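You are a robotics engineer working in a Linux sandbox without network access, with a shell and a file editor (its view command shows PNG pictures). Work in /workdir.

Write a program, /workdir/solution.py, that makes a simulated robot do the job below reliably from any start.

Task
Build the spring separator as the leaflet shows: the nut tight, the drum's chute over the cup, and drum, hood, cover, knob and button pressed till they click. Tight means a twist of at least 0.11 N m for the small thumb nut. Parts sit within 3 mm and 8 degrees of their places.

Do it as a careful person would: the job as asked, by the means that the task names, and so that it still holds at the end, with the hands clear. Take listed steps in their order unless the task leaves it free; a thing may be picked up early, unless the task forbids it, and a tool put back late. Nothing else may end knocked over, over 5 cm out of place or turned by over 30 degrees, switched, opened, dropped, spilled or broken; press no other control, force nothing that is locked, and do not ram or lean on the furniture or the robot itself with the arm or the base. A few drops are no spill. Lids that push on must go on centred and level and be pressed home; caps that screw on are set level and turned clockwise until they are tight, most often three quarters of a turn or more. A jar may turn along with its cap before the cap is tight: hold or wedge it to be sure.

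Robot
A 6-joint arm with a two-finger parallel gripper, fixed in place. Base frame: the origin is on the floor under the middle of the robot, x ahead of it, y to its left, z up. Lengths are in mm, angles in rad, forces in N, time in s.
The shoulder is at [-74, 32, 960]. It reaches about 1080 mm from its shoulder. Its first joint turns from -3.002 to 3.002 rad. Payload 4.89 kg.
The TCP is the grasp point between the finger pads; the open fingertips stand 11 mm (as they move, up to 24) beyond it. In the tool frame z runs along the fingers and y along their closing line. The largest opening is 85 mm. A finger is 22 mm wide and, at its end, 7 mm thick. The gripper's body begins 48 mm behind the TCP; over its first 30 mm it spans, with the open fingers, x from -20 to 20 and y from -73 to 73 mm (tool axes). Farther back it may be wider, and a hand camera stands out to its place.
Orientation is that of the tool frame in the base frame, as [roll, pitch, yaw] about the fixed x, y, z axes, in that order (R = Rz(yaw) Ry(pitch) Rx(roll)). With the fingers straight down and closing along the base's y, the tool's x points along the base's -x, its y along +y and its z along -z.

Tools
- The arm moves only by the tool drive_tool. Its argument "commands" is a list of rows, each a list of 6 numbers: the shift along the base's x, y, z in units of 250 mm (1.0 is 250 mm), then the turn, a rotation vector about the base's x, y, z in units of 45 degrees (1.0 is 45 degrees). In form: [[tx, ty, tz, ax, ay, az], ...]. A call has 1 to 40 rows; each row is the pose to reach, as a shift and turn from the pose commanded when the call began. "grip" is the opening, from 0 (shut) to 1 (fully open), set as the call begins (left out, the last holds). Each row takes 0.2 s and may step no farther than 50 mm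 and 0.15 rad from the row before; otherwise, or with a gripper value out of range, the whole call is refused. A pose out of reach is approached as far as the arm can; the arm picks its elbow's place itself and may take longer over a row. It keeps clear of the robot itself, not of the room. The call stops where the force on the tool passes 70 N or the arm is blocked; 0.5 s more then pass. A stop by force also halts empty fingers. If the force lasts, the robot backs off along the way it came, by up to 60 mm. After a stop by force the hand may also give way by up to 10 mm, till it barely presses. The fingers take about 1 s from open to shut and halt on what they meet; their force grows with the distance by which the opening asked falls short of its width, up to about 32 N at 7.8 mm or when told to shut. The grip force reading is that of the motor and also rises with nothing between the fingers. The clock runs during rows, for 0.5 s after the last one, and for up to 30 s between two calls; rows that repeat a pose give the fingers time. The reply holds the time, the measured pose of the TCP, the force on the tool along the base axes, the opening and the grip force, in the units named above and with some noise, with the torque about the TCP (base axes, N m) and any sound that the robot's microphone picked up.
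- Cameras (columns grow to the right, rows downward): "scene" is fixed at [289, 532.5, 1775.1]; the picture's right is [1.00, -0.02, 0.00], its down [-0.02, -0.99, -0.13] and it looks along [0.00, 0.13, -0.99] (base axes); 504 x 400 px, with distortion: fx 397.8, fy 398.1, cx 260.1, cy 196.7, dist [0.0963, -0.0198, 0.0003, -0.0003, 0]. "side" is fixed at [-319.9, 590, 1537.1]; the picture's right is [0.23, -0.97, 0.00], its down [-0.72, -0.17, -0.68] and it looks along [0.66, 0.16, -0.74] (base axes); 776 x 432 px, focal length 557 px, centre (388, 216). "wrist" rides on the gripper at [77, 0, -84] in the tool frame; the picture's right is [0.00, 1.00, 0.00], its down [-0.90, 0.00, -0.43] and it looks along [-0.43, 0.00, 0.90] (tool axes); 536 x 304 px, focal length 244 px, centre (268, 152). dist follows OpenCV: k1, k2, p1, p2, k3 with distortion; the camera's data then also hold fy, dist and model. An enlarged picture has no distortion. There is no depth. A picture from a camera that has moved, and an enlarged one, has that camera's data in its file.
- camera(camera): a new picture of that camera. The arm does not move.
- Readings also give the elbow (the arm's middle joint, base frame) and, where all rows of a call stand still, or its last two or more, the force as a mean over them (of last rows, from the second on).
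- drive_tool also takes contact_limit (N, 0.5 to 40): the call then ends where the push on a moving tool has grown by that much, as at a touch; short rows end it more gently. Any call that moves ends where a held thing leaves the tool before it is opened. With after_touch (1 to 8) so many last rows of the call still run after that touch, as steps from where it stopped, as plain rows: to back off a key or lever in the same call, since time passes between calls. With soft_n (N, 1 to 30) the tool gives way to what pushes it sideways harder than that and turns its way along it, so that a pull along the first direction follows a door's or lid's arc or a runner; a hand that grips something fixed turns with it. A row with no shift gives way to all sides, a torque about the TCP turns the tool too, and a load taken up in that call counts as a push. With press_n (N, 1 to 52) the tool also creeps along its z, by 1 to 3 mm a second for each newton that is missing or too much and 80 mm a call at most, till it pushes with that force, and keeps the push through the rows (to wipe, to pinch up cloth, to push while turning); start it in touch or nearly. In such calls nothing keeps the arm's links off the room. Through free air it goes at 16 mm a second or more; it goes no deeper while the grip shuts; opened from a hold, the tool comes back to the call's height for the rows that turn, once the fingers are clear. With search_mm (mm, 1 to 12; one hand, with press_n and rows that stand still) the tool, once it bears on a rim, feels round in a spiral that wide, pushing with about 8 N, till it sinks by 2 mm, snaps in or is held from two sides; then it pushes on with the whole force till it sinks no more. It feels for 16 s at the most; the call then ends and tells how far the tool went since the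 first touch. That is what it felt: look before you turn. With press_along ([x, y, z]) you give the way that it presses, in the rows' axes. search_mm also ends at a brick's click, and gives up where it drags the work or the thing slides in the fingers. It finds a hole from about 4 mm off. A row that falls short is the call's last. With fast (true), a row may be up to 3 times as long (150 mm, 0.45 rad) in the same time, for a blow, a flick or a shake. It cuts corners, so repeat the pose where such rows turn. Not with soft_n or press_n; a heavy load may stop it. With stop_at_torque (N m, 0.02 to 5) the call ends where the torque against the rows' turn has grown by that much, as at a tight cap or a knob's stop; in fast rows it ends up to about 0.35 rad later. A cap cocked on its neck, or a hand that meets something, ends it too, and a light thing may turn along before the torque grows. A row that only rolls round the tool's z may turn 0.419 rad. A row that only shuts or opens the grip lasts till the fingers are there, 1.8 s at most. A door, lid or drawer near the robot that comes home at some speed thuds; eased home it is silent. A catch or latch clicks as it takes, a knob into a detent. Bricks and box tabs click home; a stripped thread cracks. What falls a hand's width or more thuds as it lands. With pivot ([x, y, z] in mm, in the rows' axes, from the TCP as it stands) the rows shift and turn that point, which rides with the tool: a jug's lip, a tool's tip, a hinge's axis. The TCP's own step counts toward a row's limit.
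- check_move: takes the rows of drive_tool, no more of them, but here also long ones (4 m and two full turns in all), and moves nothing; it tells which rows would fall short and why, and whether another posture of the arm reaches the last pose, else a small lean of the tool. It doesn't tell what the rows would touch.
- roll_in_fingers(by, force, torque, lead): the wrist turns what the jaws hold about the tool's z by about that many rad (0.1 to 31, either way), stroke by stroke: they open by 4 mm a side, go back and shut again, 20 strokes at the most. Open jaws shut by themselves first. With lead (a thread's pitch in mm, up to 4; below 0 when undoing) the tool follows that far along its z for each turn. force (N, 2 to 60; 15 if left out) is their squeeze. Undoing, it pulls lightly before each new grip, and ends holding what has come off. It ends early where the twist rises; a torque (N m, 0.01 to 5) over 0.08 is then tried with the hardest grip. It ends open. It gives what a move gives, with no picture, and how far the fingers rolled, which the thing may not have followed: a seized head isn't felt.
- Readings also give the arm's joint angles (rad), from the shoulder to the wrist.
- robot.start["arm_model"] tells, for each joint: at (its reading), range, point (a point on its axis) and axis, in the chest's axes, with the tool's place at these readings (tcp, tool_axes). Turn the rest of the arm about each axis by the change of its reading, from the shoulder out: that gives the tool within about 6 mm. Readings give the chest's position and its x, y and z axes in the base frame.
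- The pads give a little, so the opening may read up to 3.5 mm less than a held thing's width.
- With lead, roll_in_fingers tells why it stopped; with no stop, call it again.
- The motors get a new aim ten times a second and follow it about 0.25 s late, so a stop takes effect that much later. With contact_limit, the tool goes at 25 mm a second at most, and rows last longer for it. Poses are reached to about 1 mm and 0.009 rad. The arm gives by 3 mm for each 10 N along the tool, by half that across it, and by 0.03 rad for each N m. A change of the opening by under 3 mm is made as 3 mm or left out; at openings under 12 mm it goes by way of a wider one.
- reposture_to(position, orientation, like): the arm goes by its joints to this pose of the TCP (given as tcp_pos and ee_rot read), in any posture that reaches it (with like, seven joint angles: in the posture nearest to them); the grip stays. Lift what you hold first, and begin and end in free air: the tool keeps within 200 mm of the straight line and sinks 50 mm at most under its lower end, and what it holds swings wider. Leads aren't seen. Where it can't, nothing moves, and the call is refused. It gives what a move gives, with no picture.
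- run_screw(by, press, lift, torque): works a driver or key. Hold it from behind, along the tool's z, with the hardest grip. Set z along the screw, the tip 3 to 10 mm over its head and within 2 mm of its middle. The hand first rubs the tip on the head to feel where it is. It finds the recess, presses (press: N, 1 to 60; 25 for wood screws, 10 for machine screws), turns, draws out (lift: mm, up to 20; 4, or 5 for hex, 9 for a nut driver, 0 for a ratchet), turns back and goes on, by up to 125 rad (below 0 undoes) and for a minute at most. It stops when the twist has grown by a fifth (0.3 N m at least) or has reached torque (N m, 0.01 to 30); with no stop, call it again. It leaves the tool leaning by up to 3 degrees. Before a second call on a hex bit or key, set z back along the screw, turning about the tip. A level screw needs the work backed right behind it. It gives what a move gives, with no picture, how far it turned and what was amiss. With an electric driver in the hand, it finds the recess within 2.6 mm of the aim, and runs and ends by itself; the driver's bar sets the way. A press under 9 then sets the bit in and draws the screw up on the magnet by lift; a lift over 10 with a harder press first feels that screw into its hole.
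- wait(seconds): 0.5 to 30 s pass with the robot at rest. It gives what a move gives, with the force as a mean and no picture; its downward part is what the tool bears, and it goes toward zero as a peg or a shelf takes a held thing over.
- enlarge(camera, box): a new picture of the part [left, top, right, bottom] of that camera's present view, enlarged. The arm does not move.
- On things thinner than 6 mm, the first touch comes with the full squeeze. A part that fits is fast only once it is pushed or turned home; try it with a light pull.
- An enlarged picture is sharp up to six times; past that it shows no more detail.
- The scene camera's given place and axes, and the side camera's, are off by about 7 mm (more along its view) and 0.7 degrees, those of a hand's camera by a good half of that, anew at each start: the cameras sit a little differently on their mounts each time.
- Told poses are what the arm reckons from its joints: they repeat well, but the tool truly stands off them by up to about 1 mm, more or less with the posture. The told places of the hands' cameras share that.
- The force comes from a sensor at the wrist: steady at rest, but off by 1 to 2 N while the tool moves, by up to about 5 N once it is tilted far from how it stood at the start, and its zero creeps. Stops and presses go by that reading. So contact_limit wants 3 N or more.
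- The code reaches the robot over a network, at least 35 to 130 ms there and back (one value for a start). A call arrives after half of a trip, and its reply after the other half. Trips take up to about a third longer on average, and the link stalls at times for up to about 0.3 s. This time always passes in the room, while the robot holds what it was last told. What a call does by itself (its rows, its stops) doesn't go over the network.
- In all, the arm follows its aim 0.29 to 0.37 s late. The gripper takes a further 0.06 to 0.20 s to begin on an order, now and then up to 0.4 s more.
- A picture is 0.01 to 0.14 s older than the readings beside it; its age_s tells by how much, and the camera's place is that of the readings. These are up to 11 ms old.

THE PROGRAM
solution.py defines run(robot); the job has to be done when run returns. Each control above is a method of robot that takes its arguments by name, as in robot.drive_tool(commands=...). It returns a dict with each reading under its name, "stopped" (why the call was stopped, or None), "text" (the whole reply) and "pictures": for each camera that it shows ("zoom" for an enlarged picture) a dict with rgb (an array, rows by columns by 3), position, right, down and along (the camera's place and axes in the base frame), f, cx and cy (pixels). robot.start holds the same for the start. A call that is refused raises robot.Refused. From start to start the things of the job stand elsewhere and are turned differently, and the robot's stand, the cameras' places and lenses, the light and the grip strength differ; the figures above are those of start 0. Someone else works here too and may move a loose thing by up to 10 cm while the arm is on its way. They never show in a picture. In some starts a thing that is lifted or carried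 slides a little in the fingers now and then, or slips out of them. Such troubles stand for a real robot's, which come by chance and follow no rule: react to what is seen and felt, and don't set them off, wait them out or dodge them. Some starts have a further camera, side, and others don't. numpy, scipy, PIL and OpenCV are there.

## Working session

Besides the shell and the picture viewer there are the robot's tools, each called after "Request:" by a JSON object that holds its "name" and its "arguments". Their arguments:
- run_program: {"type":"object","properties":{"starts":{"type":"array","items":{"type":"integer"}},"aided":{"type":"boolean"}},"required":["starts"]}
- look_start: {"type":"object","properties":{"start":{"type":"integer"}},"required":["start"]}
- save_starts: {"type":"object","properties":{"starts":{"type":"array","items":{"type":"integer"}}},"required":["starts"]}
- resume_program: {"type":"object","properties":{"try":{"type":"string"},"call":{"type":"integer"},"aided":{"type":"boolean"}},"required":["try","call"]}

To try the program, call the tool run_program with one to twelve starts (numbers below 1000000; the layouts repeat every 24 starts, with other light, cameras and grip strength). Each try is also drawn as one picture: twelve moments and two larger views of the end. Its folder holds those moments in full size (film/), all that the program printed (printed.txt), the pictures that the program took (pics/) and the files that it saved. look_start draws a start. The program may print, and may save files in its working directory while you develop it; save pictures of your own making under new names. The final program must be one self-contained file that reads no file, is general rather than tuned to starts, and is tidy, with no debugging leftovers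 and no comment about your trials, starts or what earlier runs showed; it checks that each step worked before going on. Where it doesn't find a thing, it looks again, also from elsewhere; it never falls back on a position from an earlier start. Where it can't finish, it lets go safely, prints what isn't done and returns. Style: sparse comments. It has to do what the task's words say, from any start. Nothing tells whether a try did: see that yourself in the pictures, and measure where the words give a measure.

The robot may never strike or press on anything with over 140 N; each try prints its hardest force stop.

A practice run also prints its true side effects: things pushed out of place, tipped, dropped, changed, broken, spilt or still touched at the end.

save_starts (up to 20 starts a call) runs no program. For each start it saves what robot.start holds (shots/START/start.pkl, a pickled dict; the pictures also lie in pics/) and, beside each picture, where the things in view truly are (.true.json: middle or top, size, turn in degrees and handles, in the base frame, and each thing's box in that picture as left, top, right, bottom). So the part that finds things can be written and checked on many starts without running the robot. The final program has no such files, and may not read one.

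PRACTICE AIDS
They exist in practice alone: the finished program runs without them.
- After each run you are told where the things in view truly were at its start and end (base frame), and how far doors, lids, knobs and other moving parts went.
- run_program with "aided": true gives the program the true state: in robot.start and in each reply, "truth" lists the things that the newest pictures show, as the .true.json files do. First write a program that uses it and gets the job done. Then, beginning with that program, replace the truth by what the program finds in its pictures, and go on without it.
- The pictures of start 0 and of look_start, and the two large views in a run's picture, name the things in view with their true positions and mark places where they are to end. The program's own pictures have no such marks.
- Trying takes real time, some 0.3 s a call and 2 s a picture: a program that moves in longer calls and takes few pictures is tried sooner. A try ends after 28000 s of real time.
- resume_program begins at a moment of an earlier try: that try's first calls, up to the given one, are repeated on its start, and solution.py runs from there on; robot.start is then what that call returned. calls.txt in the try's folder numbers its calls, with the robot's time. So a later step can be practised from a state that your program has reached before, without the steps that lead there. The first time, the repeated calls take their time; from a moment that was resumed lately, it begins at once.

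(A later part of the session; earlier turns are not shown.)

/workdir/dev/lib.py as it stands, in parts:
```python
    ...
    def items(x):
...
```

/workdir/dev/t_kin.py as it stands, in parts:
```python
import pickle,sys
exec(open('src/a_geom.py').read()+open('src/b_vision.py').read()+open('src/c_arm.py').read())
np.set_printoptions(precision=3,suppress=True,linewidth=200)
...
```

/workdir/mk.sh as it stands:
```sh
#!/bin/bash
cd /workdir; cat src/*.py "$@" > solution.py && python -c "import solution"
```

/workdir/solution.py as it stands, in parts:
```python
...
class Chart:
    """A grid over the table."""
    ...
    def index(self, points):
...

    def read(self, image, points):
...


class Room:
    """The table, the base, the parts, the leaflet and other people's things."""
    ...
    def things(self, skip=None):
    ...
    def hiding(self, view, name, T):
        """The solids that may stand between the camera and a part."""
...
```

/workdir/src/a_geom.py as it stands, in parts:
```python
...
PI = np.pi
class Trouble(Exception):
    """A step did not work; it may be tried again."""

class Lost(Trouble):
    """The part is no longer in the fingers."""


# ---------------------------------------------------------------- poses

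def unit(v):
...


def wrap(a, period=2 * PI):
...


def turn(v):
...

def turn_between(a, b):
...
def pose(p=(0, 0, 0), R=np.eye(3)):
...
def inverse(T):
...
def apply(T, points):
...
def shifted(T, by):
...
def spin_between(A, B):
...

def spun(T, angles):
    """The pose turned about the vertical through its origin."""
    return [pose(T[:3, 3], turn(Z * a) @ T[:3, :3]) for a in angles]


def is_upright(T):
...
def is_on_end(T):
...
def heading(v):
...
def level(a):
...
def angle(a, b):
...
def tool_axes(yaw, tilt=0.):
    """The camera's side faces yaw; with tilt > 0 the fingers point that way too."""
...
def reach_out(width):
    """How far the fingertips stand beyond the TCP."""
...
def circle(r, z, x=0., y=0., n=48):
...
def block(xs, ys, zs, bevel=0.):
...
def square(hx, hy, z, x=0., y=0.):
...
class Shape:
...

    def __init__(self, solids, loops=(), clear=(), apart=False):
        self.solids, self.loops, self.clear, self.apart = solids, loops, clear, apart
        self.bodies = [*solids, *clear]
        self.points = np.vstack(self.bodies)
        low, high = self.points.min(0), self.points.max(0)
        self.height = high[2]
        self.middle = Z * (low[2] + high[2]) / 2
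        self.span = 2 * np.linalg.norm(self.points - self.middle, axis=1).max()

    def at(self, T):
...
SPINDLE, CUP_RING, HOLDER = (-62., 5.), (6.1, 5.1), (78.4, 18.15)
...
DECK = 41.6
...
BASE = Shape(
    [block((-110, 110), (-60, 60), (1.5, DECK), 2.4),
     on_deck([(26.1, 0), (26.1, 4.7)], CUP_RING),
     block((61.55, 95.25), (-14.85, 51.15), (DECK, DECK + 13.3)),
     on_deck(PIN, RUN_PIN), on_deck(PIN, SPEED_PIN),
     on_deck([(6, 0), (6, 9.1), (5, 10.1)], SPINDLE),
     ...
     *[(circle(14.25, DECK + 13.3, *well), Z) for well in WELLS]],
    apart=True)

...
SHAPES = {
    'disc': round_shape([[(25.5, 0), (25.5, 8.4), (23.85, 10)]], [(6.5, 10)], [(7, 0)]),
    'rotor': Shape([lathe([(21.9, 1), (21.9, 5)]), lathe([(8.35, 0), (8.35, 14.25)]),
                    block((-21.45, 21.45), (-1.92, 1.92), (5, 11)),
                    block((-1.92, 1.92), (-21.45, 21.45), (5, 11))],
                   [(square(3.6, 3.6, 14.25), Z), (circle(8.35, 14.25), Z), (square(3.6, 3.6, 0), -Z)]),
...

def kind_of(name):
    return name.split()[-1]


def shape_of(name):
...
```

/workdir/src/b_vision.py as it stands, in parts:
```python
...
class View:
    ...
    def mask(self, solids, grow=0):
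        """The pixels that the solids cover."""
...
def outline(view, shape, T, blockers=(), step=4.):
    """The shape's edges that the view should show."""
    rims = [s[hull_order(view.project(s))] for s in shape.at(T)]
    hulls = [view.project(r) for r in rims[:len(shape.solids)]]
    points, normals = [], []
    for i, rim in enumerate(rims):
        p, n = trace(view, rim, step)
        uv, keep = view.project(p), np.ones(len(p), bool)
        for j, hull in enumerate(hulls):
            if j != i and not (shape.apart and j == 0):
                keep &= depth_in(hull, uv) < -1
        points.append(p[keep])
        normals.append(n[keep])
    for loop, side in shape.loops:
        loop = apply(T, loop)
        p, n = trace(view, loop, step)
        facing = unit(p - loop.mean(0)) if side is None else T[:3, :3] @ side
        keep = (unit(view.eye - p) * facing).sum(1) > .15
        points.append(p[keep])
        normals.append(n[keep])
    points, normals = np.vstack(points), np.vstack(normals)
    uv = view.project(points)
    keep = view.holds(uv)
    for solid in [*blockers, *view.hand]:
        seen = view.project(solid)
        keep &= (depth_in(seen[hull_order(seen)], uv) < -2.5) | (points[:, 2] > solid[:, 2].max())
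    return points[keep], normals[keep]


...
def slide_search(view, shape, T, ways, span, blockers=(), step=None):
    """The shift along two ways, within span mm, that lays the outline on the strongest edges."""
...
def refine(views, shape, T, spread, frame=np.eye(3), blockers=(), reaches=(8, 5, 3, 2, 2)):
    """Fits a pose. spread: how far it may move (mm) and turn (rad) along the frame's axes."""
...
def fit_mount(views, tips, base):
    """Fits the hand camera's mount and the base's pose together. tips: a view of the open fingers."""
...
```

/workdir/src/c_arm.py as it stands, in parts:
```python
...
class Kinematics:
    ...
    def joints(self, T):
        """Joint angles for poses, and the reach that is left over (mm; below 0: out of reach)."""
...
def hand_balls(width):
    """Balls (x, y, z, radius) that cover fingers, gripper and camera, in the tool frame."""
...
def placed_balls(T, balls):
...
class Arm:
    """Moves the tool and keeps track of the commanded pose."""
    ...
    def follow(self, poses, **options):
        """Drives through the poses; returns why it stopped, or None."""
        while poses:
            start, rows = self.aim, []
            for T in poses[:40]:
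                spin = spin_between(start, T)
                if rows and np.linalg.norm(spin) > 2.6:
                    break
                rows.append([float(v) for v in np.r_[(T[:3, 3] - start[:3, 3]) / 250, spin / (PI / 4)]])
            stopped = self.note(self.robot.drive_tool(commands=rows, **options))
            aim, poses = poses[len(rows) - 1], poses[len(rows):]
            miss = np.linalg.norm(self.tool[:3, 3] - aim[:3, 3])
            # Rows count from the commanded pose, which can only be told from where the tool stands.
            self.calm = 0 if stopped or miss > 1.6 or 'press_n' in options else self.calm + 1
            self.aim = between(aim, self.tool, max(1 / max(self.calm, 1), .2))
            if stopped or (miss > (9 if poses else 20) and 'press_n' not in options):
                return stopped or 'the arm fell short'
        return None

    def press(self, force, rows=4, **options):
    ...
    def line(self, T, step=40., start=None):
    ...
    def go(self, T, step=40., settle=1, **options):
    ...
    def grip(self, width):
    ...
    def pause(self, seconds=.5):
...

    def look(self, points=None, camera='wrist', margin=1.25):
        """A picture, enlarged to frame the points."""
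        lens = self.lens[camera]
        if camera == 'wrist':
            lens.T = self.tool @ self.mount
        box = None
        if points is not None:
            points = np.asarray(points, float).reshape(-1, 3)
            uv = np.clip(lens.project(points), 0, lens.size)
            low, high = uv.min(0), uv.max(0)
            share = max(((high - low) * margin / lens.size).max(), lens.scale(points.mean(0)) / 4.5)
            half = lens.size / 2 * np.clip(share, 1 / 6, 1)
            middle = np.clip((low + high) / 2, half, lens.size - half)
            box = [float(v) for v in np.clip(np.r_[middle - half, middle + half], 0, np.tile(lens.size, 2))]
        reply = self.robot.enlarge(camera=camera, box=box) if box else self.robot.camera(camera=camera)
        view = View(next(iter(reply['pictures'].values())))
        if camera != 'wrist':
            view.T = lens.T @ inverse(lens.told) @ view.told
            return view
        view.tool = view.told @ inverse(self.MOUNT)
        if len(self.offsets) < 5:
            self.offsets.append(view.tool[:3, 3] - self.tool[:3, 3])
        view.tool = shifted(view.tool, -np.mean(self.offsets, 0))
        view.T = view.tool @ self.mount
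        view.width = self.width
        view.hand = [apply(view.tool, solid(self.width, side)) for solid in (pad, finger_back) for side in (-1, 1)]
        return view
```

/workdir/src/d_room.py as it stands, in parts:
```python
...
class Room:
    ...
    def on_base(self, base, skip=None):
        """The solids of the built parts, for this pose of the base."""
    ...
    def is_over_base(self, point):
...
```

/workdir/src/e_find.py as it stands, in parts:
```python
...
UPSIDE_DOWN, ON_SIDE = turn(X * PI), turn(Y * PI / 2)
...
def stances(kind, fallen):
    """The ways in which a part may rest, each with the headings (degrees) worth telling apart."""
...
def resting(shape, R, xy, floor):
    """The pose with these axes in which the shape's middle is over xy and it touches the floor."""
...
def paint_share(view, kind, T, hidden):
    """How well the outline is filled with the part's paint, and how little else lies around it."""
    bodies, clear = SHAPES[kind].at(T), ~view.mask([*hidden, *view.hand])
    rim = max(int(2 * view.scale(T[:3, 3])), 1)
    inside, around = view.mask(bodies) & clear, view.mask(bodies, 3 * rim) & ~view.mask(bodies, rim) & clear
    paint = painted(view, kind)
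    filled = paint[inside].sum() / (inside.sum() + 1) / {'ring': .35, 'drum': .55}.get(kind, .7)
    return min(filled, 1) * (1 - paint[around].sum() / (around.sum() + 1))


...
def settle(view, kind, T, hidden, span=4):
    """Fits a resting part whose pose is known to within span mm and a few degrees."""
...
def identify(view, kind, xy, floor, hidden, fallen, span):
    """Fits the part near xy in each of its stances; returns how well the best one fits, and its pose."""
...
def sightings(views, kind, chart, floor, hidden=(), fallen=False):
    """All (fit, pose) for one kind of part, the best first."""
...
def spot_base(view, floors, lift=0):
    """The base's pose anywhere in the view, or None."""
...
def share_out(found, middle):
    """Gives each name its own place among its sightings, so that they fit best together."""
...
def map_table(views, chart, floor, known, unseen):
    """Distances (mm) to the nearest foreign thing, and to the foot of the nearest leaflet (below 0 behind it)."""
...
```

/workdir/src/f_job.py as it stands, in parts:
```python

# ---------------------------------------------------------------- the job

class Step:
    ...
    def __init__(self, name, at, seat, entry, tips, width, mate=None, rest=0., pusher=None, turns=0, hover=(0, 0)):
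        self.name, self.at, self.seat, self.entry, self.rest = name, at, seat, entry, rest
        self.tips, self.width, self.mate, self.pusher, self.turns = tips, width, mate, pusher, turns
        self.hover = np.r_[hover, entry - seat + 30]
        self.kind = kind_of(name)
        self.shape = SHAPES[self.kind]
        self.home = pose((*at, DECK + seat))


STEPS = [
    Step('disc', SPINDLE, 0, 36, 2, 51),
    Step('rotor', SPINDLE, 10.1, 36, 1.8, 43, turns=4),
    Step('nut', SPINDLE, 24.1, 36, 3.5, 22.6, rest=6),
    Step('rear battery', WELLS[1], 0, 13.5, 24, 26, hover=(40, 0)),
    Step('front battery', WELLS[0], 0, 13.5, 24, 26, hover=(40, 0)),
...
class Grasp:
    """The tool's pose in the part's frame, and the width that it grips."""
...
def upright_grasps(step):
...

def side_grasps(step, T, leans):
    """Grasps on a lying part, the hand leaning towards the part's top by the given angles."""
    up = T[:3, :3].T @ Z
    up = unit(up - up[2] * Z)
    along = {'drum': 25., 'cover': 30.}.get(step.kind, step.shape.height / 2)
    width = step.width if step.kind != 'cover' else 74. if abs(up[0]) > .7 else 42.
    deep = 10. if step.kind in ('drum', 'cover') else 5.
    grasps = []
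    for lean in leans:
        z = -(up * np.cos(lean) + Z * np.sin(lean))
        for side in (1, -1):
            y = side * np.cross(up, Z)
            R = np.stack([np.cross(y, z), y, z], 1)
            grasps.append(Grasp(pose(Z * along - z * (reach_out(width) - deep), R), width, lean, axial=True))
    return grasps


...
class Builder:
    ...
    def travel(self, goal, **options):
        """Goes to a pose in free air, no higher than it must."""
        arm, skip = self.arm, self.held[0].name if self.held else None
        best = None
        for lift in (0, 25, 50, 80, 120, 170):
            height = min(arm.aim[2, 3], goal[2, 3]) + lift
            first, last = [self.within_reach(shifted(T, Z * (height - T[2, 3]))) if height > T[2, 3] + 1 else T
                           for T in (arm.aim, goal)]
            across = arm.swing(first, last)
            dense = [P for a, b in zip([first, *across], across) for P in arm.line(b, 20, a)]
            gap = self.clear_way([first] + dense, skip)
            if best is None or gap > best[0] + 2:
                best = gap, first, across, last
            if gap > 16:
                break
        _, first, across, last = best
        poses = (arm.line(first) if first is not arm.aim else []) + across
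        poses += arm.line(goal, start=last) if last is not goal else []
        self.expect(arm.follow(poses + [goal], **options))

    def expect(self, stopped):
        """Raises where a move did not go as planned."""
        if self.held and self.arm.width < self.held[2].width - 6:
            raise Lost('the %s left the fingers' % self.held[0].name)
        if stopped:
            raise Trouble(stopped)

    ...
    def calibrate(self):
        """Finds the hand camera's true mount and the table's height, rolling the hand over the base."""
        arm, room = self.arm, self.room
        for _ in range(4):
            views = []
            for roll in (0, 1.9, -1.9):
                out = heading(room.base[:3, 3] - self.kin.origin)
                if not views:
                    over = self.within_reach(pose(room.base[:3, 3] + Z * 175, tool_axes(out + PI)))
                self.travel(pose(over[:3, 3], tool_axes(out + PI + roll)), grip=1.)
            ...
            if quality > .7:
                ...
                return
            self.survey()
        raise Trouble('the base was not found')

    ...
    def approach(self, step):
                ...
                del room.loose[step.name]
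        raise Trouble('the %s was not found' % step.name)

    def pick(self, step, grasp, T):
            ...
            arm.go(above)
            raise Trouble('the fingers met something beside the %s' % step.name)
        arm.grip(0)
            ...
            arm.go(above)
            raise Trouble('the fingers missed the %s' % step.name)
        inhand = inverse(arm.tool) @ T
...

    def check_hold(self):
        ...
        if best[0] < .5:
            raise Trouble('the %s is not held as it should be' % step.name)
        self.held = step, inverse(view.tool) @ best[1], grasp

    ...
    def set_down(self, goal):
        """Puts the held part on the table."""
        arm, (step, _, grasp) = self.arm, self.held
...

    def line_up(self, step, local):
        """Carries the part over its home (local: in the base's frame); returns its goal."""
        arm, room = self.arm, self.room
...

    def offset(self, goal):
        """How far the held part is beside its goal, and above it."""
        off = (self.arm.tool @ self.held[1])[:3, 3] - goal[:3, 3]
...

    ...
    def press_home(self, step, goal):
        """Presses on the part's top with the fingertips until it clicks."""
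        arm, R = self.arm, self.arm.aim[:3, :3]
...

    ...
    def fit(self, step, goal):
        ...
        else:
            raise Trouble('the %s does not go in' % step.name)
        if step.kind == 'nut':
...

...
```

```bash
cd /workdir && cp -r src /tmp/src_old && python - <<'E'
p='src/e_find.py';s=open(p).read()
s=s.replace('''    bodies, clear = SHAPES[kind].at(T), ~view.mask([*hidden, *view.hand])
''','''    bodies = SHAPES[kind].at(T)
    top = apply(T, SHAPES[kind].points)[:, 2].max()
    clear = ~view.mask([solid for solid in [*hidden, *view.hand] if solid[:, 2].max() > top])
''')
open(p,'w').write(s)

p='src/c_arm.py';s=open(p).read()
s=s.replace('''            stopped = self.note(self.robot.drive_tool(commands=rows, **options))
''','''            try:
                stopped = self.note(self.robot.drive_tool(commands=rows, **options))
            except self.robot.Refused as refusal:
                raise Trouble(refusal) from None
''')
s=s.replace('''    def look(self, points=None''','''    def bulk(self):
        """Solids that cover the arm and the hand as they stand."""
        balls = np.vstack([self.kin.balls(self.tool), placed_balls(self.tool, hand_balls(self.width))[::3]])
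        return [ball[:3] + unit(block(*[(-1, 0, 1)] * 3)) * (ball[3] + 20) for ball in balls]

    def look(self, points=None''')
open(p,'w').write(s)

p='src/a_geom.py';s=open(p).read()
s=s.replace('''class Lost(Trouble):
    """The part is no longer in the fingers."""


''','')
s=s.replace('''def spun(T, angles):''','''def apart(a, b):
    """The distance between two points as seen from above."""
    return np.linalg.norm(a[:2] - b[:2])


def spun(T, angles):''')
s=s.replace("apart=False","piled=False").replace("self.clear, self.apart = solids, loops, clear, apart","self.clear, self.piled = solids, loops, clear, piled").replace("apart=True","piled=True")
open(p,'w').write(s)
p='src/b_vision.py';s=open(p).read()
s=s.replace("shape.apart","shape.piled");open(p,'w').write(s)

s=open('src/f_job.py').read()
head=s[:s.index("def side_grasps(")]
head=head.replace("# ---------------------------------------------------------------- the job","# ---------------------------------------------------------------- the steps and how to hold their parts")
open('src/f_steps.py','w').write(head+'''def side_grasps(step, T, leans, low=False):
    """Grasps on a lying part, the hand leaning towards the part's top by the given angles."""
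    up = T[:3, :3].T @ Z
    up = unit(up - up[2] * Z)
    width = step.width if step.kind != 'cover' else 74. if abs(up[0]) > .7 else 42.
    height = step.shape.height
    if step.kind in ('drum', 'cover'):
        places = [({'drum': 25., 'cover': 30.}[step.kind], 10.)]
    else:
        places = [(height * .5, 5.), (height * (.35 if low else .65), 4.), (height * (.3 if low else .7), 1.)]
    grasps = []
    for lean in leans:
        z = -(up * np.cos(lean) + Z * np.sin(lean))
        for y in (np.cross(up, Z), np.cross(Z, up)):
            R = np.stack([np.cross(y, z), y, z], 1)
            grasps += [Grasp(pose(Z * along - z * (reach_out(width) - deep), R), width, lean, 2 * rank, axial=True)
                       for rank, (along, deep) in enumerate(places)]
    return grasps


class Hold:
    """A part in the fingers: its pose in the tool's frame, and where it was taken from."""

    def __init__(self, step, grasp, T, origin):
        self.step, self.grasp, self.T, self.origin = step, grasp, T, origin
''')
E
rm src/f_job.py
cat > src/g_plan.py <<'E'


# ---------------------------------------------------------------- planning

ALL_WAYS = np.arange(36) * PI / 18


class Planner:
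    """Chooses grasps, places and ways that are within reach and clear of other things."""

    def __init__(self, kin, room):
        self.kin, self.room = kin, room
        self.moved = set()
        self.failed = []

    def outward(self, point):
        return heading(point - self.kin.origin)

    def within_reach(self, T):
        inward = -level(self.outward(T[:3, 3]))
        for _ in range(60):
            if self.kin.joints(T)[1] > 8:
                break
            T = shifted(T, inward * 6)
        return T

    def gaps(self, tools, hand, skip):
        return self.room.gaps(np.array([np.vstack([placed_balls(T, hand), self.kin.balls(T)]) for T in tools]), skip)

    def costs(self, tools, width, skip=None):
        """What speaks against each tool pose; infinite where it is out of reach or blocked."""
        tools = np.array(tools)
        q, spare = self.kin.joints(tools)
        for way in (Z, -tools[:, :3, 2]):
            back = tools.copy()
            back[:, :3, 3] += 60 * way
            spare = np.minimum(spare, self.kin.joints(back)[1])
        cost = np.full(len(tools), np.inf)
        good = np.flatnonzero(spare > 4)
        if len(good):
            least, beside, foreign = self.gaps(tools[good], hand_balls(width), skip)
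            cost[good] = (np.where(least < .8, np.inf, 0) + 6 * np.exp(-beside / 5) + np.exp(-beside / 20)
                          + 3 * np.exp(-np.maximum(foreign, -4) / 5) + np.maximum(-foreign - 4, 0) / 2
                          + 4 * np.exp(-spare[good] / 12)
                          + .08 * q[good, 5] ** 2 + 2 * np.exp((abs(q[good, 5]) - 3) / .08))
        for T in self.failed:
            alike = np.einsum('nij,ij->n', tools[:, :3, :3], T[:3, :3]) > 2.9
            cost += 4 * (alike & (np.linalg.norm(tools[:, :3, 3] - T[:3, 3], axis=1) < 15))
        return cost

    def best_pick(self, step, T, grasp):
        starts = spun(T, ALL_WAYS) if is_on_end(T) and not step.turns else [T]
        cost = self.costs([S @ grasp.T for S in starts], grasp.opening, step.name)
        return cost.min(), starts[cost.argmin()]

    def cheapest(self, step, T, grasps, goals):
        """The cheapest (cost, grasp, part's pose now, its goal) among the choices."""
        best = (np.inf, None, None, None)
        for grasp in grasps:
            if goals and grasp.cost < best[0]:
                pick, start = self.best_pick(step, T, grasp)
                if pick + grasp.cost < best[0]:
                    put = self.costs([G @ grasp.T for G, _ in goals], grasp.release, step.name)
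                    put = put + [extra for _, extra in goals]
                    if pick + put.min() + grasp.cost < best[0]:
                        best = (pick + put.min() + grasp.cost, grasp, start, goals[put.argmin()][0])
        return best

    def free_spots(self, step, count=7):
        """Clear places on the table, well within reach, each with its cost."""
        room = self.room
        xy = Chart(room.base[:3, 3], 400, 20).xy.reshape(-1, 2)
        under, beside, foreign = room.gaps(np.c_[xy, np.tile([room.table + 5, 0], (len(xy), 1))][:, None], step.name)
        clear = np.minimum(beside, foreign) * (under > 0) - step.shape.span / 2
        far = np.linalg.norm(xy - self.kin.origin[:2], axis=1)
        cost = 4 * np.exp(-clear / 15) + (np.maximum(abs(far - 680) - 90, 0) / 60) ** 2
        cost = np.where(clear > 8, cost + np.linalg.norm(xy - room.base[:2, 3], axis=1) / 300, np.inf)
        spots = []
        while len(spots) < count and np.isfinite(cost.min()):
            i = cost.argmin()
            spots.append((xy[i], cost[i]))
            cost[np.linalg.norm(xy - xy[i], axis=1) < 55] = np.inf
        return spots

    def places(self, step, R):
        """Poses with their costs for the part on the free spots, in the stance R."""
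        return [(resting(step.shape, turn(Z * a) @ R, xy, self.room.table), cost)
                for xy, cost in self.free_spots(step) for a in ALL_WAYS[::2]]

    def next_move(self, step, T):
        """Whether the part goes home next, or else to a better place or stance; and that move."""
        if is_upright(T):
            grasps = upright_grasps(step)
            ways = np.arange(step.turns) * 2 * PI / step.turns if step.turns else ALL_WAYS
            homes = [(home, 0.) for home in spun(self.room.base @ step.home, ways)]
            direct = self.cheapest(step, T, grasps[:1] if step.kind == 'nut' else grasps, homes)
            here = min(self.best_pick(step, T, grasp)[0] for grasp in grasps if grasp.lean == 0)
            if direct[1] and (abs(direct[1].lean) < .3 or here < 4 or step.name in self.moved):
                return True, direct
            aside = self.cheapest(step, T, grasps, self.places(step, np.eye(3)))
            return (False, aside) if aside[1] else (True, direct)
        return False, self.tipping(step, T) if is_on_end(T) else self.raising(step, T)

    def raising(self, step, T):
        """The move that stands a lying part up, or that first turns it so that it can be."""
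        leans = side_grasps(step, T, np.radians([45, 52, 38, 58, 32]))
        for grasp in leans:
            grasp.cost += 8 * (grasp.lean - PI / 4) ** 2
        raised = self.cheapest(step, T, leans, self.places(step, np.eye(3)))
        if raised[0] < 9 or (raised[1] and step.name in self.moved):
            return raised
        lying = self.places(step, T[:3, :3])
        then = np.min([self.costs([G @ grasp.T for G, _ in lying] or [T], grasp.opening, step.name)
                       for grasp in leans[:6]], 0)
        grasps = side_grasps(step, T, np.radians([0, 12, -12, 24, -24, 36, -36, 48]))
        for grasp in grasps:
            grasp.cost += 3 * grasp.lean ** 2
        aside = self.cheapest(step, T, grasps, [(G, a + b) for (G, a), b in zip(lying, then) if np.isfinite(b)])
        return aside if aside[1] else raised

    def tipping(self, step, T):
        """The move that lays a part on its side that stands on its head."""
        sides = [R for R, _ in stances(step.kind, True) if not is_on_end(R)] or [ON_SIDE]
        sides += [R @ turn(Z * PI) for R in sides if step.turns == 2]
        return min((self.cheapest(step, T, side_grasps(step, pose(R=R), np.radians([-45, -55, -35]), low=True),
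                                  self.places(step, R)) for R in sides), key=lambda move: move[0])

    def press_pose(self, step, goal, R):
        """The pose, with axes near R, in which the fingertips bear on the part's top."""
        tools = []
        for S in [R, *(tool_axes(yaw, tilt) for yaw in ALL_WAYS[::3] for tilt in (0, .2, .4))]:
            tip = [-np.clip(S[2, 0] * 60, -6.15, 6.15), 0, reach_out(step.pusher) - 4.75]
            tools.append(pose(goal[:3, 3] + Z * (step.shape.height + 4.75) - S @ tip, S))
        turned = np.array([np.linalg.norm(spin_between(tools[0], T)) for T in tools])
        return tools[np.argmin(self.costs(tools, step.pusher, step.name) + 5 * (turned > .01) + turned)]

    def base_shift(self, step):
        """The shift of the base, over free table, that lets the hand stand upright over the step's home."""
        room = self.room
        point = (room.base @ step.home @ upright_grasps(step)[0].T)[:3, 3] + Z * 60
        out = self.outward(point)
        tool = pose(point, tool_axes(out + PI))
        if self.kin.joints(tool)[1] > 5:
            return None
        short = apart(self.within_reach(tool)[:3, 3], point) + 6
        others = [apply(T, shape_of(name).points) for name, T in room.loose.items()]
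        others = np.vstack([*others, room.chart.points(room.table)[room.clutter == 0]])

        def room_left(shift):
            local = [apply(inverse(shifted(room.base, shift * t)), others) for t in (.25, .5, .75, 1)]
            return min((abs(np.array(local)[..., :2]) - [110, 60]).max(-1).min(), 15)
        shift = max((-level(out + a) * short / np.cos(a) for a in (0, .2, -.2, .4, -.4, .6, -.6, .8, -.8)), key=room_left)
        if room_left(shift) < 2:
            raise Trouble('there is no room to slide the base within reach')
        return shift
E
cat > src/h_job.py <<'E'


# ---------------------------------------------------------------- moving about and looking

class Worker:
    """Moves the hand about the table and keeps the room's picture up to date."""

    def __init__(self, robot):
        self.arm, self.room = Arm(robot), Room()
        self.plan = Planner(self.arm.kin, self.room)
        self.held = None
        self.aligned = False
        self.last_seen, self.misses = {}, []

    def expect(self, stopped):
        """Raises where a move did not go as planned."""
        arm, held = self.arm, self.held
        if held and (arm.width < held.grasp.width - 6 or 'left the tool' in (stopped or '')):
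            arm.pause(1)
            if arm.width < 3:
                self.held = None
                self.last_seen[held.step.name] = (arm.tool @ held.T)[:3, 3]
            raise Trouble('the %s slipped in the fingers' % held.step.name)
        if stopped:
            raise Trouble(stopped)

    def rise(self, by, way=Z):
        goal = self.plan.within_reach(shifted(self.arm.aim, way * by / way[2]))
        if self.arm.go(goal, step=20, settle=0) and not self.held:
            self.arm.go(goal, step=20, settle=0)

    def travel(self, goal, rise_first=False, **options):
        """Goes to a pose in free air, no higher than it must."""
        arm, held, plan = self.arm, self.held, self.plan
        hand, best = hand_balls(max(arm.width, 30)), None
        if held:
            points = apply(held.T, held.step.shape.points[::4])
            hand = np.vstack([hand, np.c_[points, np.zeros(len(points))]])
        for lift in (0, 25, 50, 80, 120, 170):
            height = (goal[2, 3] if rise_first else min(arm.aim[2, 3], goal[2, 3])) + lift
            first, last = [plan.within_reach(shifted(T, Z * (height - T[2, 3]))) if height > T[2, 3] + 1 else T
                           for T in (arm.aim, goal)]
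            across = arm.swing(first, last)
            dense = [first] + [T for a, b in zip([first, *across], across) for T in arm.line(b, 20, a)]
            least, _, foreign = plan.gaps(dense, hand, held and held.step.name)
            gap = min(least.min(), foreign.min())
            if best is None or gap > best[0] + 2:
                best = gap, first, across, last
            if gap > 16:
                break
        _, first, across, last = best
        poses = (arm.line(first) if first is not arm.aim else []) + across
        poses += arm.line(goal, start=last) if last is not goal else []
        self.expect(arm.follow(poses + [goal], **options))

    def stand_off(self, point, ahead, R=None):
        """Goes where the hand's camera has the point in clear view."""
        R = tool_axes(self.plan.outward(point) + PI) if R is None else R
        self.travel(self.plan.within_reach(pose(point - R @ [15, 0, ahead], R)), **{} if self.held else {'grip': 1.})

    def look(self, points=None, margin=1.25):
        view = self.arm.look(points, margin=margin)
        if self.held:
            view.hand += self.held.step.shape.at(view.tool @ self.held.T)
        return view

    def tiles(self, camera, middle, steps, half):
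        """Overlapping enlarged pictures of the table."""
        lens = self.arm.lens[camera]
        axes = self.arm.tool @ self.arm.mount if camera == 'wrist' else lens.T
        ways = unit(axes[:3, :2].T * [1, 1, 0]) * np.array(half)[:, None]
        return [self.arm.look([middle + np.add((i, j), corner) @ ways for corner in square(1, 1, 0)[:, :2]], camera, 1.)
                for i in steps for j in steps]

    def park(self):
        """Takes the arm out of the scene camera's view of the work."""
        arm, room = self.arm, self.room
        eye, out = arm.lens['scene'].eye, self.plan.outward(room.base[:3, 3])

        def worth(T):
            balls = np.vstack([arm.kin.balls(T), placed_balls(T, hand_balls(85))])
            zoom = (eye[2] - room.table) / np.maximum(eye[2] - balls[:, 2], 50)
            seen = eye[:2] + (balls[:, :2] - eye[:2]) * zoom[:, None]
            clear = (np.linalg.norm(seen - room.base[:2, 3], axis=1) - balls[:, 3] * zoom).min()
            return min(clear, 430) - apart(T[:3, 3], arm.aim[:3, 3]) / 50
        ways = np.clip(out + np.array([-.87, -.65, .65, .87]), -1.85, 1.85)
        spots = [pose(np.r_[(arm.kin.origin + level(a) * 470)[:2], room.table + 300], tool_axes(a + PI)) for a in ways]
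        try:
            self.travel(max(spots, key=worth))
        except Trouble as trouble:
            if 'fell short' not in str(trouble):
                raise

    # ------------------------------------------------------------ the base

    def scene_base(self):
        """The base's pose as the scene camera shows it, or None."""
        arm, room = self.arm, self.room
        T = spot_base(arm.look(camera='scene'), [room.table] if room.table else range(620, 900, 40))
        if T is not None:
            view = arm.look(apply(T, BASE.points), 'scene', 1.5)
            T = spot_base(view, T[2, 3] + np.array([-20, 0, 20]), lift=15)
        return T if T is not None and support(view, BASE, T, room.on_base(T)) > .55 else None

    def calibrate(self):
        """Finds the base, the table's height and the hand camera's true mount, rolling the hand over the base."""
        arm, room = self.arm, self.room
        for swing in (0, .45, -.9, .45):
            if swing:
                about = pose(arm.kin.origin, turn(Z * swing)) @ pose(-arm.kin.origin)
                if room.base is None:
                    arm.follow(arm.swing(arm.aim, about @ arm.aim))
                else:
                    self.park()
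            base = self.scene_base()
            if base is None:
                continue
            room.base, room.table, views = base, base[2, 3], []
            yaw = self.plan.outward(base[:3, 3]) + PI
            over = self.plan.within_reach(pose(base[:3, 3] + Z * 175, tool_axes(yaw)))[:3, 3]
            for roll in (0, 1.9, -1.9):
                self.travel(pose(over, tool_axes(yaw + roll)), grip=1.)
                views.append(arm.look(apply(base, BASE.points), margin=1.3))
            tips = arm.look(apply(arm.tool, block((-11, 11), (-52, 52), (-10, 12))), margin=1.15)
            mount, base, quality = fit_mount(views, tips, base)
            if quality > .75:
                arm.mount, room.base, room.table = mount, base, base[2, 3]
                return
        raise Trouble('the base was not found')

    def check_base(self, near=None):
        """Fits the base from where the hand is; returns a view (close on near), or None if it is not there."""
        room = self.room
        view = self.look(apply(room.base, BASE.points), margin=1.1)

        def fit(T):
            T = refine([view], BASE, T, [3, 3, 1, 0, 0, .03], blockers=room.on_base(T), reaches=(6, 4, 3, 2))
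            return support(view, BASE, T, room.on_base(T)), T
        quality, T = fit(room.base)
        if quality < .82:
            others = [fit(slide_search(view, BASE, S, [X, Y], 24, room.on_base(S))[0])
                      for S in spun(room.base, np.radians([0, -3, 3, -6, 6, -9, 9]))]
            quality, T = max([(quality + .03, T), *others], key=lambda found: found[0])
            if quality < (.63 if strayed(T, room.base) < 2.5 else .8):
                return None
        room.base = T
        if near is None:
            return view
        close = self.look(apply(T, near))
        room.base = refine([view, close], BASE, T, [1, 1, 1, 0, 0, .005], blockers=room.on_base(T), reaches=(4, 3, 2))
        return close

    def find_base(self):
        """Looks for the base from higher up, then with the scene camera."""
        room, R = self.room, self.arm.aim[:3, :3]
        for attempt in range(3):
            if attempt:
                self.park()
                self.move_base(self.scene_base())
            self.stand_off(room.base[:3, 3] + Z * DECK - R[:, 0] * 30, 220, R)
            self.move_base(spot_base(self.look(), [room.table]))
            if self.check_base():
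                return
        raise Trouble('the base was not found')

    def move_base(self, T):
        if T is not None:
            self.room.base = shifted(T, Z * (self.room.table - T[2, 3]))

    # ------------------------------------------------------------ the parts

    def believable(self, kind, fits):
        """The sightings but for those that close looks have twice shown to be wrong."""
        return [(fit, T) for fit, T in fits if sum(
            kind == other and apart(apply(T, SHAPES[kind].middle), point) < 15 for other, point in self.misses) < 2]

    def survey(self, fallen=False):
        """Finds the loose parts and the free room on the table with the scene camera."""
        arm, room = self.arm, self.room
        self.park()
        seen = self.scene_base()
        if seen is not None and not self.aligned and strayed(seen, room.base) < 40:
            arm.lens['scene'].T = room.base @ inverse(seen) @ arm.lens['scene'].T
            self.aligned = True
        elif seen is not None and strayed(seen, room.base) > 8:
            self.move_base(seen)
        views, chart = self.tiles('scene', room.base[:3, 3], (-1.5, 0, 1.5), (180, 160)), Chart(room.base[:3, 3], 450, 2.5)
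        room.loose, unseen = {}, arm.bulk()
        names = [step.name for step in STEPS if step.name not in room.built]
        found = {kind: self.believable(kind, sightings(views, kind, chart, room.table, room.bodies() + unseen, fallen))
                 for kind in {kind_of(name) for name in names}}
        room.loose = share_out({name: found[kind_of(name)] for name in names}, room.base[:3, 3])
        room.loose = {name: shifted(T, Z * (room.table - apply(T, shape_of(name).points)[:, 2].min()))
                      for name, T in room.loose.items()}
        room.chart = chart
        room.clutter, room.leaflet = map_table(views, chart, room.table, room.bodies(), unseen)

    def look_around(self, step, point):
        """Looks for the part around a point, on the table and on the base's deck."""
        room, point = self.room, np.r_[point[:2], self.room.table]
        self.stand_off(point, 230)
        views, chart = self.tiles('wrist', point, (-.7, .7), (135, 90)), Chart(point, 230, 2.5)
        fits, bodies = [], room.bodies()
        for on_deck in (False, True):
            seen = sightings(views, step.kind, chart, room.table + DECK * on_deck, bodies[on_deck:], fallen=True)
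            fits += [(fit - apart(T[:3, 3], point) / 600, T) for fit, T in self.believable(step.kind, seen)
                     if room.is_over_base(apply(T, step.shape.middle)) == on_deck]
        fit, T = max(fits, key=lambda found: found[0], default=(0, None))
        if fit > .35:
            room.loose[step.name] = T
        return fit > .35

    def look_at_home(self, step):
        """Looks for the part in or over its home."""
        room, shape = self.room, step.shape
        top = (room.base @ step.home)[:3, 3] + Z * (step.entry - step.seat + shape.height)
        self.stand_off(top, 70, tool_axes(self.plan.outward(top) + PI + (0, 1.2, -1.2)[len(self.misses) % 3]))
        rises = np.arange(0, step.entry - step.seat + 2, 3)
        view = self.check_base([apply(shifted(step.home, Z * z), shape.points) for z in rises])
        if view is None:
            self.find_base()
            raise Trouble('the base has been moved')
        home = room.base @ step.home
        hidden = room.hiding(view, step.name, home)
        ways = np.radians({'rotor': np.arange(0, 90, 10), 'drum': np.arange(-30, 31, 10)}.get(step.kind, [0]))
        fits = [refine([view], shape, shifted(T, Z * z), [.4, .4, 2, 0, 0, .1 * bool(step.turns)], blockers=hidden)
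                for T in spun(home, ways) for z in rises]
        fit, T = best_fit(view, step.kind, fits, hidden)
        if fit > .5 and step.is_home(inverse(room.base) @ T, step.rest + 2.5):
            room.built[step.name] = inverse(room.base) @ T
        elif fit > .5:
            room.loose[step.name] = T
        return fit > .5

    def search(self, step):
        """Looks for a part that is not where it was: nearby, with the scene camera, then all round the base."""
        room, near = self.room, self.last_seen.get(step.name)
        if near is not None:
            if apart(near, (room.base @ step.home)[:3, 3]) < 70 and self.look_at_home(step):
                return
            if self.look_around(step, near):
                return
        self.survey(fallen=True)
        if step.name in room.loose or self.look_at_home(step):
            return
        out = self.plan.outward(room.base[:3, 3])
        for ahead, aside in ((-110, 0), (-110, 250), (50, 250), (50, 0), (50, -250), (-110, -250)):
            if self.look_around(step, room.base[:3, 3] + level(out) * ahead + level(out + PI / 2) * aside):
                return
        raise Trouble('the %s was not found' % step.name)

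    def inspect(self, step, T, first, fallen=False):
        """A close look at a loose part; returns its pose."""
        room, shape, span = self.room, step.shape, 16 if first else 3
        points, middle = apply(T, shape.points), apply(T, shape.middle)
        view = self.look([points + way * span for way in (X, -X, Y, -Y)], margin=1.)
        hidden = room.hiding(view, step.name, T)
        fits = [settle(view, step.kind, T, hidden, 4)]
        if first:
            floor = points[:, 2].min() if room.is_over_base(middle) else room.table
            fits.append(identify(view, step.kind, middle, floor, hidden, fallen, span)[1])
        fit, T = best_fit(view, step.kind, fits, hidden)
        if fit < .15 or support(view, shape, T, hidden) < .55:
            self.lose(step, middle)
        room.loose[step.name] = T
        return T

    def lose(self, step, point):
        self.room.loose.pop(step.name, None)
        self.room.built.pop(step.name, None)
        self.last_seen[step.name] = point
        self.misses.append((step.kind, point))
        raise Trouble('the %s is not where it should be' % step.name)


# ---------------------------------------------------------------- the job

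class Builder(Worker):
    def __init__(self, robot):
        super().__init__(robot)
        self.troubles = self.presses = 0
        self.tight = False
        self.trying = []
        self.slid = np.zeros(3)

    def approach(self, step):
        """Takes a close look at the part from where its next move begins; returns that move."""
        T = self.room.loose[step.name]
        _, (_, grasp, start, _) = self.plan.next_move(step, T)
        self.trying = [start @ grasp.T] if grasp else []
        top = np.r_[apply(T, step.shape.middle)[:2], apply(T, step.shape.points)[:, 2].max()]
        self.stand_off(top, 75 + step.shape.span * .3, self.trying[0][:3, :3] if grasp else None)
        T = self.inspect(step, T, True, fallen=self.troubles > 0 or step.kind == 'cover' or not is_upright(T))
        to_home, (_, grasp, start, goal) = self.plan.next_move(step, T)
        if grasp is None:
            raise Trouble('there is no way to take the %s' % step.name)
        return to_home, grasp, start, goal

    def close_on(self, goal, width):
        """Goes down around something of this width and grips it."""
        arm, above, opening = self.arm, self.arm.aim, self.arm.width
        self.trying = [goal]
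        if arm.go(goal, step=8, contact_limit=7) and arm.tool[2, 3] > goal[2, 3] + 2:
            arm.go(above)
            raise Trouble('the fingers met something')
        arm.grip(0)
        if not -4.5 < arm.width - width < 2.5:
            arm.grip(opening)
            arm.go(above)
            raise Trouble('the fingers missed')

    def pick(self, step, grasp, T):
        arm, goal = self.arm, T @ grasp.T
        way = -goal[:3, 2] if grasp.axial else Z
        height = apply(T, step.shape.points)[:, 2].max() - apply(goal, Z * reach_out(grasp.width))[2]
        above = shifted(goal, way * (height + 14) / way[2])
        self.travel(self.plan.within_reach(shifted(above, Z * 15)), grip=grasp.opening / 85)
        self.expect(arm.go(above, settle=2))
        T = self.inspect(step, T, False)
        self.close_on(T @ grasp.T, grasp.width)
        self.held = Hold(step, grasp, inverse(arm.tool) @ T, self.room.loose.pop(step.name))
        self.held.T[1, 3] = 0
        self.expect(arm.go(shifted(arm.aim, Z * 20), step=20, settle=0))

    def check_hold(self):
        """Measures how the part sits in the fingers; whether it could."""
        arm, held, shape = self.arm, self.held, self.held.step.shape
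        view = arm.look(apply(arm.tool @ held.T, shape.points), margin=1.4)
        frame, expected = view.tool[:3, :3], view.tool @ held.T
        spin = .04 if held.step.turns and is_upright(expected) else .01
        T = refine([view], shape, expected, [.6, .4, .3, .005, .01, spin], frame, reaches=(6, 4, 3, 2, 2))
        best = support(view, shape, T, within=2), T
        if best[0] < .85:
            best = best[0] + .12, T
            pivot = apply(view.tool, Z * (reach_out(held.grasp.width) - 6))
            for pitch in (0, -.1, .1, -.2, .2, -.35, .35):
                T = pose(pivot, turn(frame[:, 1] * pitch)) @ pose(-pivot) @ expected
                T = slide_search(view, shape, T, [frame[:, 0], frame[:, 2]], 8)[0]
                T = refine([view], shape, T, [3, .4, 3, .005, .06, spin], frame, reaches=(12, 8, 5, 3, 2, 2))
                best = max(best, (support(view, shape, T, within=2), T), key=lambda found: found[0])
        if best[0] > .55:
            held.T = inverse(view.tool) @ best[1]
        return best[0] > .55

    def let_go(self):
        arm, held = self.arm, self.held
        top = apply(arm.tool @ held.T, held.step.shape.points)[:, 2].max()
        depth = top - apply(arm.tool, Z * reach_out(held.grasp.width))[2]
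        self.held = None
        arm.grip(held.grasp.opening if held.grasp.axial else held.grasp.release)
        self.rise(depth + 19, -arm.aim[:3, 2] if held.grasp.axial else Z)

    def set_down(self, goal):
        """Puts the held part on the table."""
        arm, held = self.arm, self.held
        self.travel(self.plan.within_reach(shifted(goal @ inverse(held.T), Z * 35)))
        if self.check_hold():
            self.expect(arm.go(shifted(goal @ inverse(held.T), Z * 6)))
        arm.go(shifted(goal @ inverse(held.T), -Z * 6), step=2, contact_limit=3.5)
        self.expect(None)
        self.room.loose[held.step.name] = goal
        self.plan.moved.add(held.step.name)
        self.let_go()

    def put_back(self):
        """Sets the held part down where it was taken from, or else on a free spot."""
        held = self.held
        goals = [(held.origin, 20. * self.room.is_over_base(held.origin[:3, 3]) - 3),
                 *self.plan.places(held.step, held.origin[:3, :3])]
        cost = self.plan.costs([G @ inverse(held.T) for G, _ in goals], held.grasp.release, held.step.name)
        self.set_down(goals[np.argmin(cost + [extra for _, extra in goals])][0])

    def line_up(self, step, local):
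        """Carries the part over its home (local: in the base's frame); returns its goal."""
        room, reach = self.room, 30 if step.mate else 22
        near = [circle(reach, DECK + z, *step.at) for z in (step.seat, step.entry)]
        tallest = max(body[:, 2].max() for body in BASE.bodies + room.on_base(pose()))
        lift = max(tallest + 12 - local[2, 3] - step.hover[2], 0)
        for _ in range(6):
            lift, base = lift * (lift > 10), room.base
            tool = base @ pose(step.hover + Z * lift) @ local @ inverse(self.held.T)
            self.travel(self.plan.within_reach(shifted(tool, -tool[:3, 0] * 12)), rise_first=True)
            if not lift and not self.check_hold():
                raise Trouble('the %s is not held as it should be' % step.name)
            view = self.check_base(None if lift else near)
            if view is None:
                self.find_base()
            elif lift:
                lift = 0
            elif strayed(base, room.base) < 6:
                break
        else:
            raise Trouble('the base does not stay put')
        goal = room.base @ local
        if step.mate:
            mate, shape = room.base @ room.built[step.mate], shape_of(step.mate)
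            others = [s for s in room.on_base(room.base, step.mate) if s[:, 2].max() > mate[2, 3] + shape.height]
            seen = refine([view], shape, mate, [.7, .7, .3, 0, 0, 0], blockers=others, reaches=(5, 3, 2))
            if support(view, shape, seen, others) > .5:
                goal[:3, 3] = seen[:3, 3] + Z * (goal[2, 3] - mate[2, 3])
        return goal

    def offset(self, goal):
        """How far the held part is beside its goal, and above it."""
        point = (self.arm.tool @ self.held.T)[:3, 3]
        return apart(point, goal[:3, 3]), point[2] - goal[2, 3]

    def lower(self, step, goal):
        """Lowers the part into its home, feeling for it where it catches; whether it got there."""
        arm, room, now = self.arm, self.room, self.arm.tool @ self.held.T
        if not step.turns:
            goal = pose(goal[:3, 3], turn_between(now[:3, 2], goal[:3, 2]) @ now[:3, :3])
        tool, local, depth = goal @ inverse(self.held.T), inverse(room.base) @ goal, step.entry - step.seat
        if arm.kin.joints(shifted(tool, Z * (depth + 14)))[1] < 1:
            raise Trouble('the home of the %s is out of reach with this grasp' % step.name)
        for settling, above in enumerate((14, 8, 4)):
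            self.expect(arm.go(shifted(tool, Z * (depth + above)), settle=settling))
        arm.sounds, last = '', np.inf
        for _ in range(4):
            arm.go(shifted(tool, -Z * 2), step=3, contact_limit=5)
            self.expect(None)
            if not self.check_base():
                return False
            beside, above = self.offset(room.base @ local)
            if above < step.rest + 2.3 or above > last - 1.5 or beside > 3:
                break
            last = above
            arm.press(8, rows=2, search_mm=2.5)
            arm.press(2, rows=2)
            tool = pose(np.r_[arm.tool[:2, 3], tool[2, 3]], tool[:3, :3])
        return beside < 3 and -2.5 < above < step.rest + 2.3

    def fit(self, step, goal):
        """Puts the held part into its home."""
        arm, room = self.arm, self.room
        local, self.trying = inverse(room.base) @ goal, [goal @ self.held.grasp.T]
        for _ in range(3):
            goal = self.line_up(step, local)
            if self.lower(step, goal):
                break
            self.rise(step.entry - step.seat + 10 - self.offset(goal)[1])
        else:
            raise Trouble('the %s does not go in' % step.name)
        room.built[step.name] = local
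        if step.pusher is not None:
            arm.press(16, rows=6)
            arm.press(2, rows=2)
        if step.kind == 'nut':
            self.tighten()
        self.let_go()

    def tighten(self):
        for _ in range(5):
            self.arm.roll(by=31., force=15., torque=.16, lead=1.)
            self.tight = 'rose to the torque' in self.arm.reading['text']
            if self.tight:
                break

    def tighten_in_place(self, step):
        grasp = upright_grasps(step)[0]
        T = self.plan.best_pick(step, self.room.base @ self.room.built[step.name], grasp)[1]
        self.travel(shifted(T @ grasp.T, Z * 30), grip=grasp.opening / 85)
        self.close_on(T @ grasp.T, grasp.width)
        self.tighten()
        self.rise(30)

    def clicked(self):
        return 'snap' in self.arm.sounds or 'click' in self.arm.sounds

    def press_home(self, step):
        """Presses on the part's top with the fingertips until it clicks."""
        arm = self.arm
        tool = self.plan.press_pose(step, self.room.base @ self.room.built[step.name], arm.aim[:3, :3])
        if np.linalg.norm(spin_between(arm.aim, tool)) > .02:
            self.travel(shifted(tool, Z * 25))
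        arm.grip(step.pusher)
        self.expect(arm.go(shifted(tool, Z * (step.rest + 5)), step=10, settle=2))
        if arm.go(shifted(tool, -Z * 3), step=3, contact_limit=5):
            for force in (25, 35, 48):
                if not self.clicked():
                    arm.press(force, rows=6)
            arm.press(2, rows=2)
            self.presses += 1
        self.rise(25)

    def finish(self, step):
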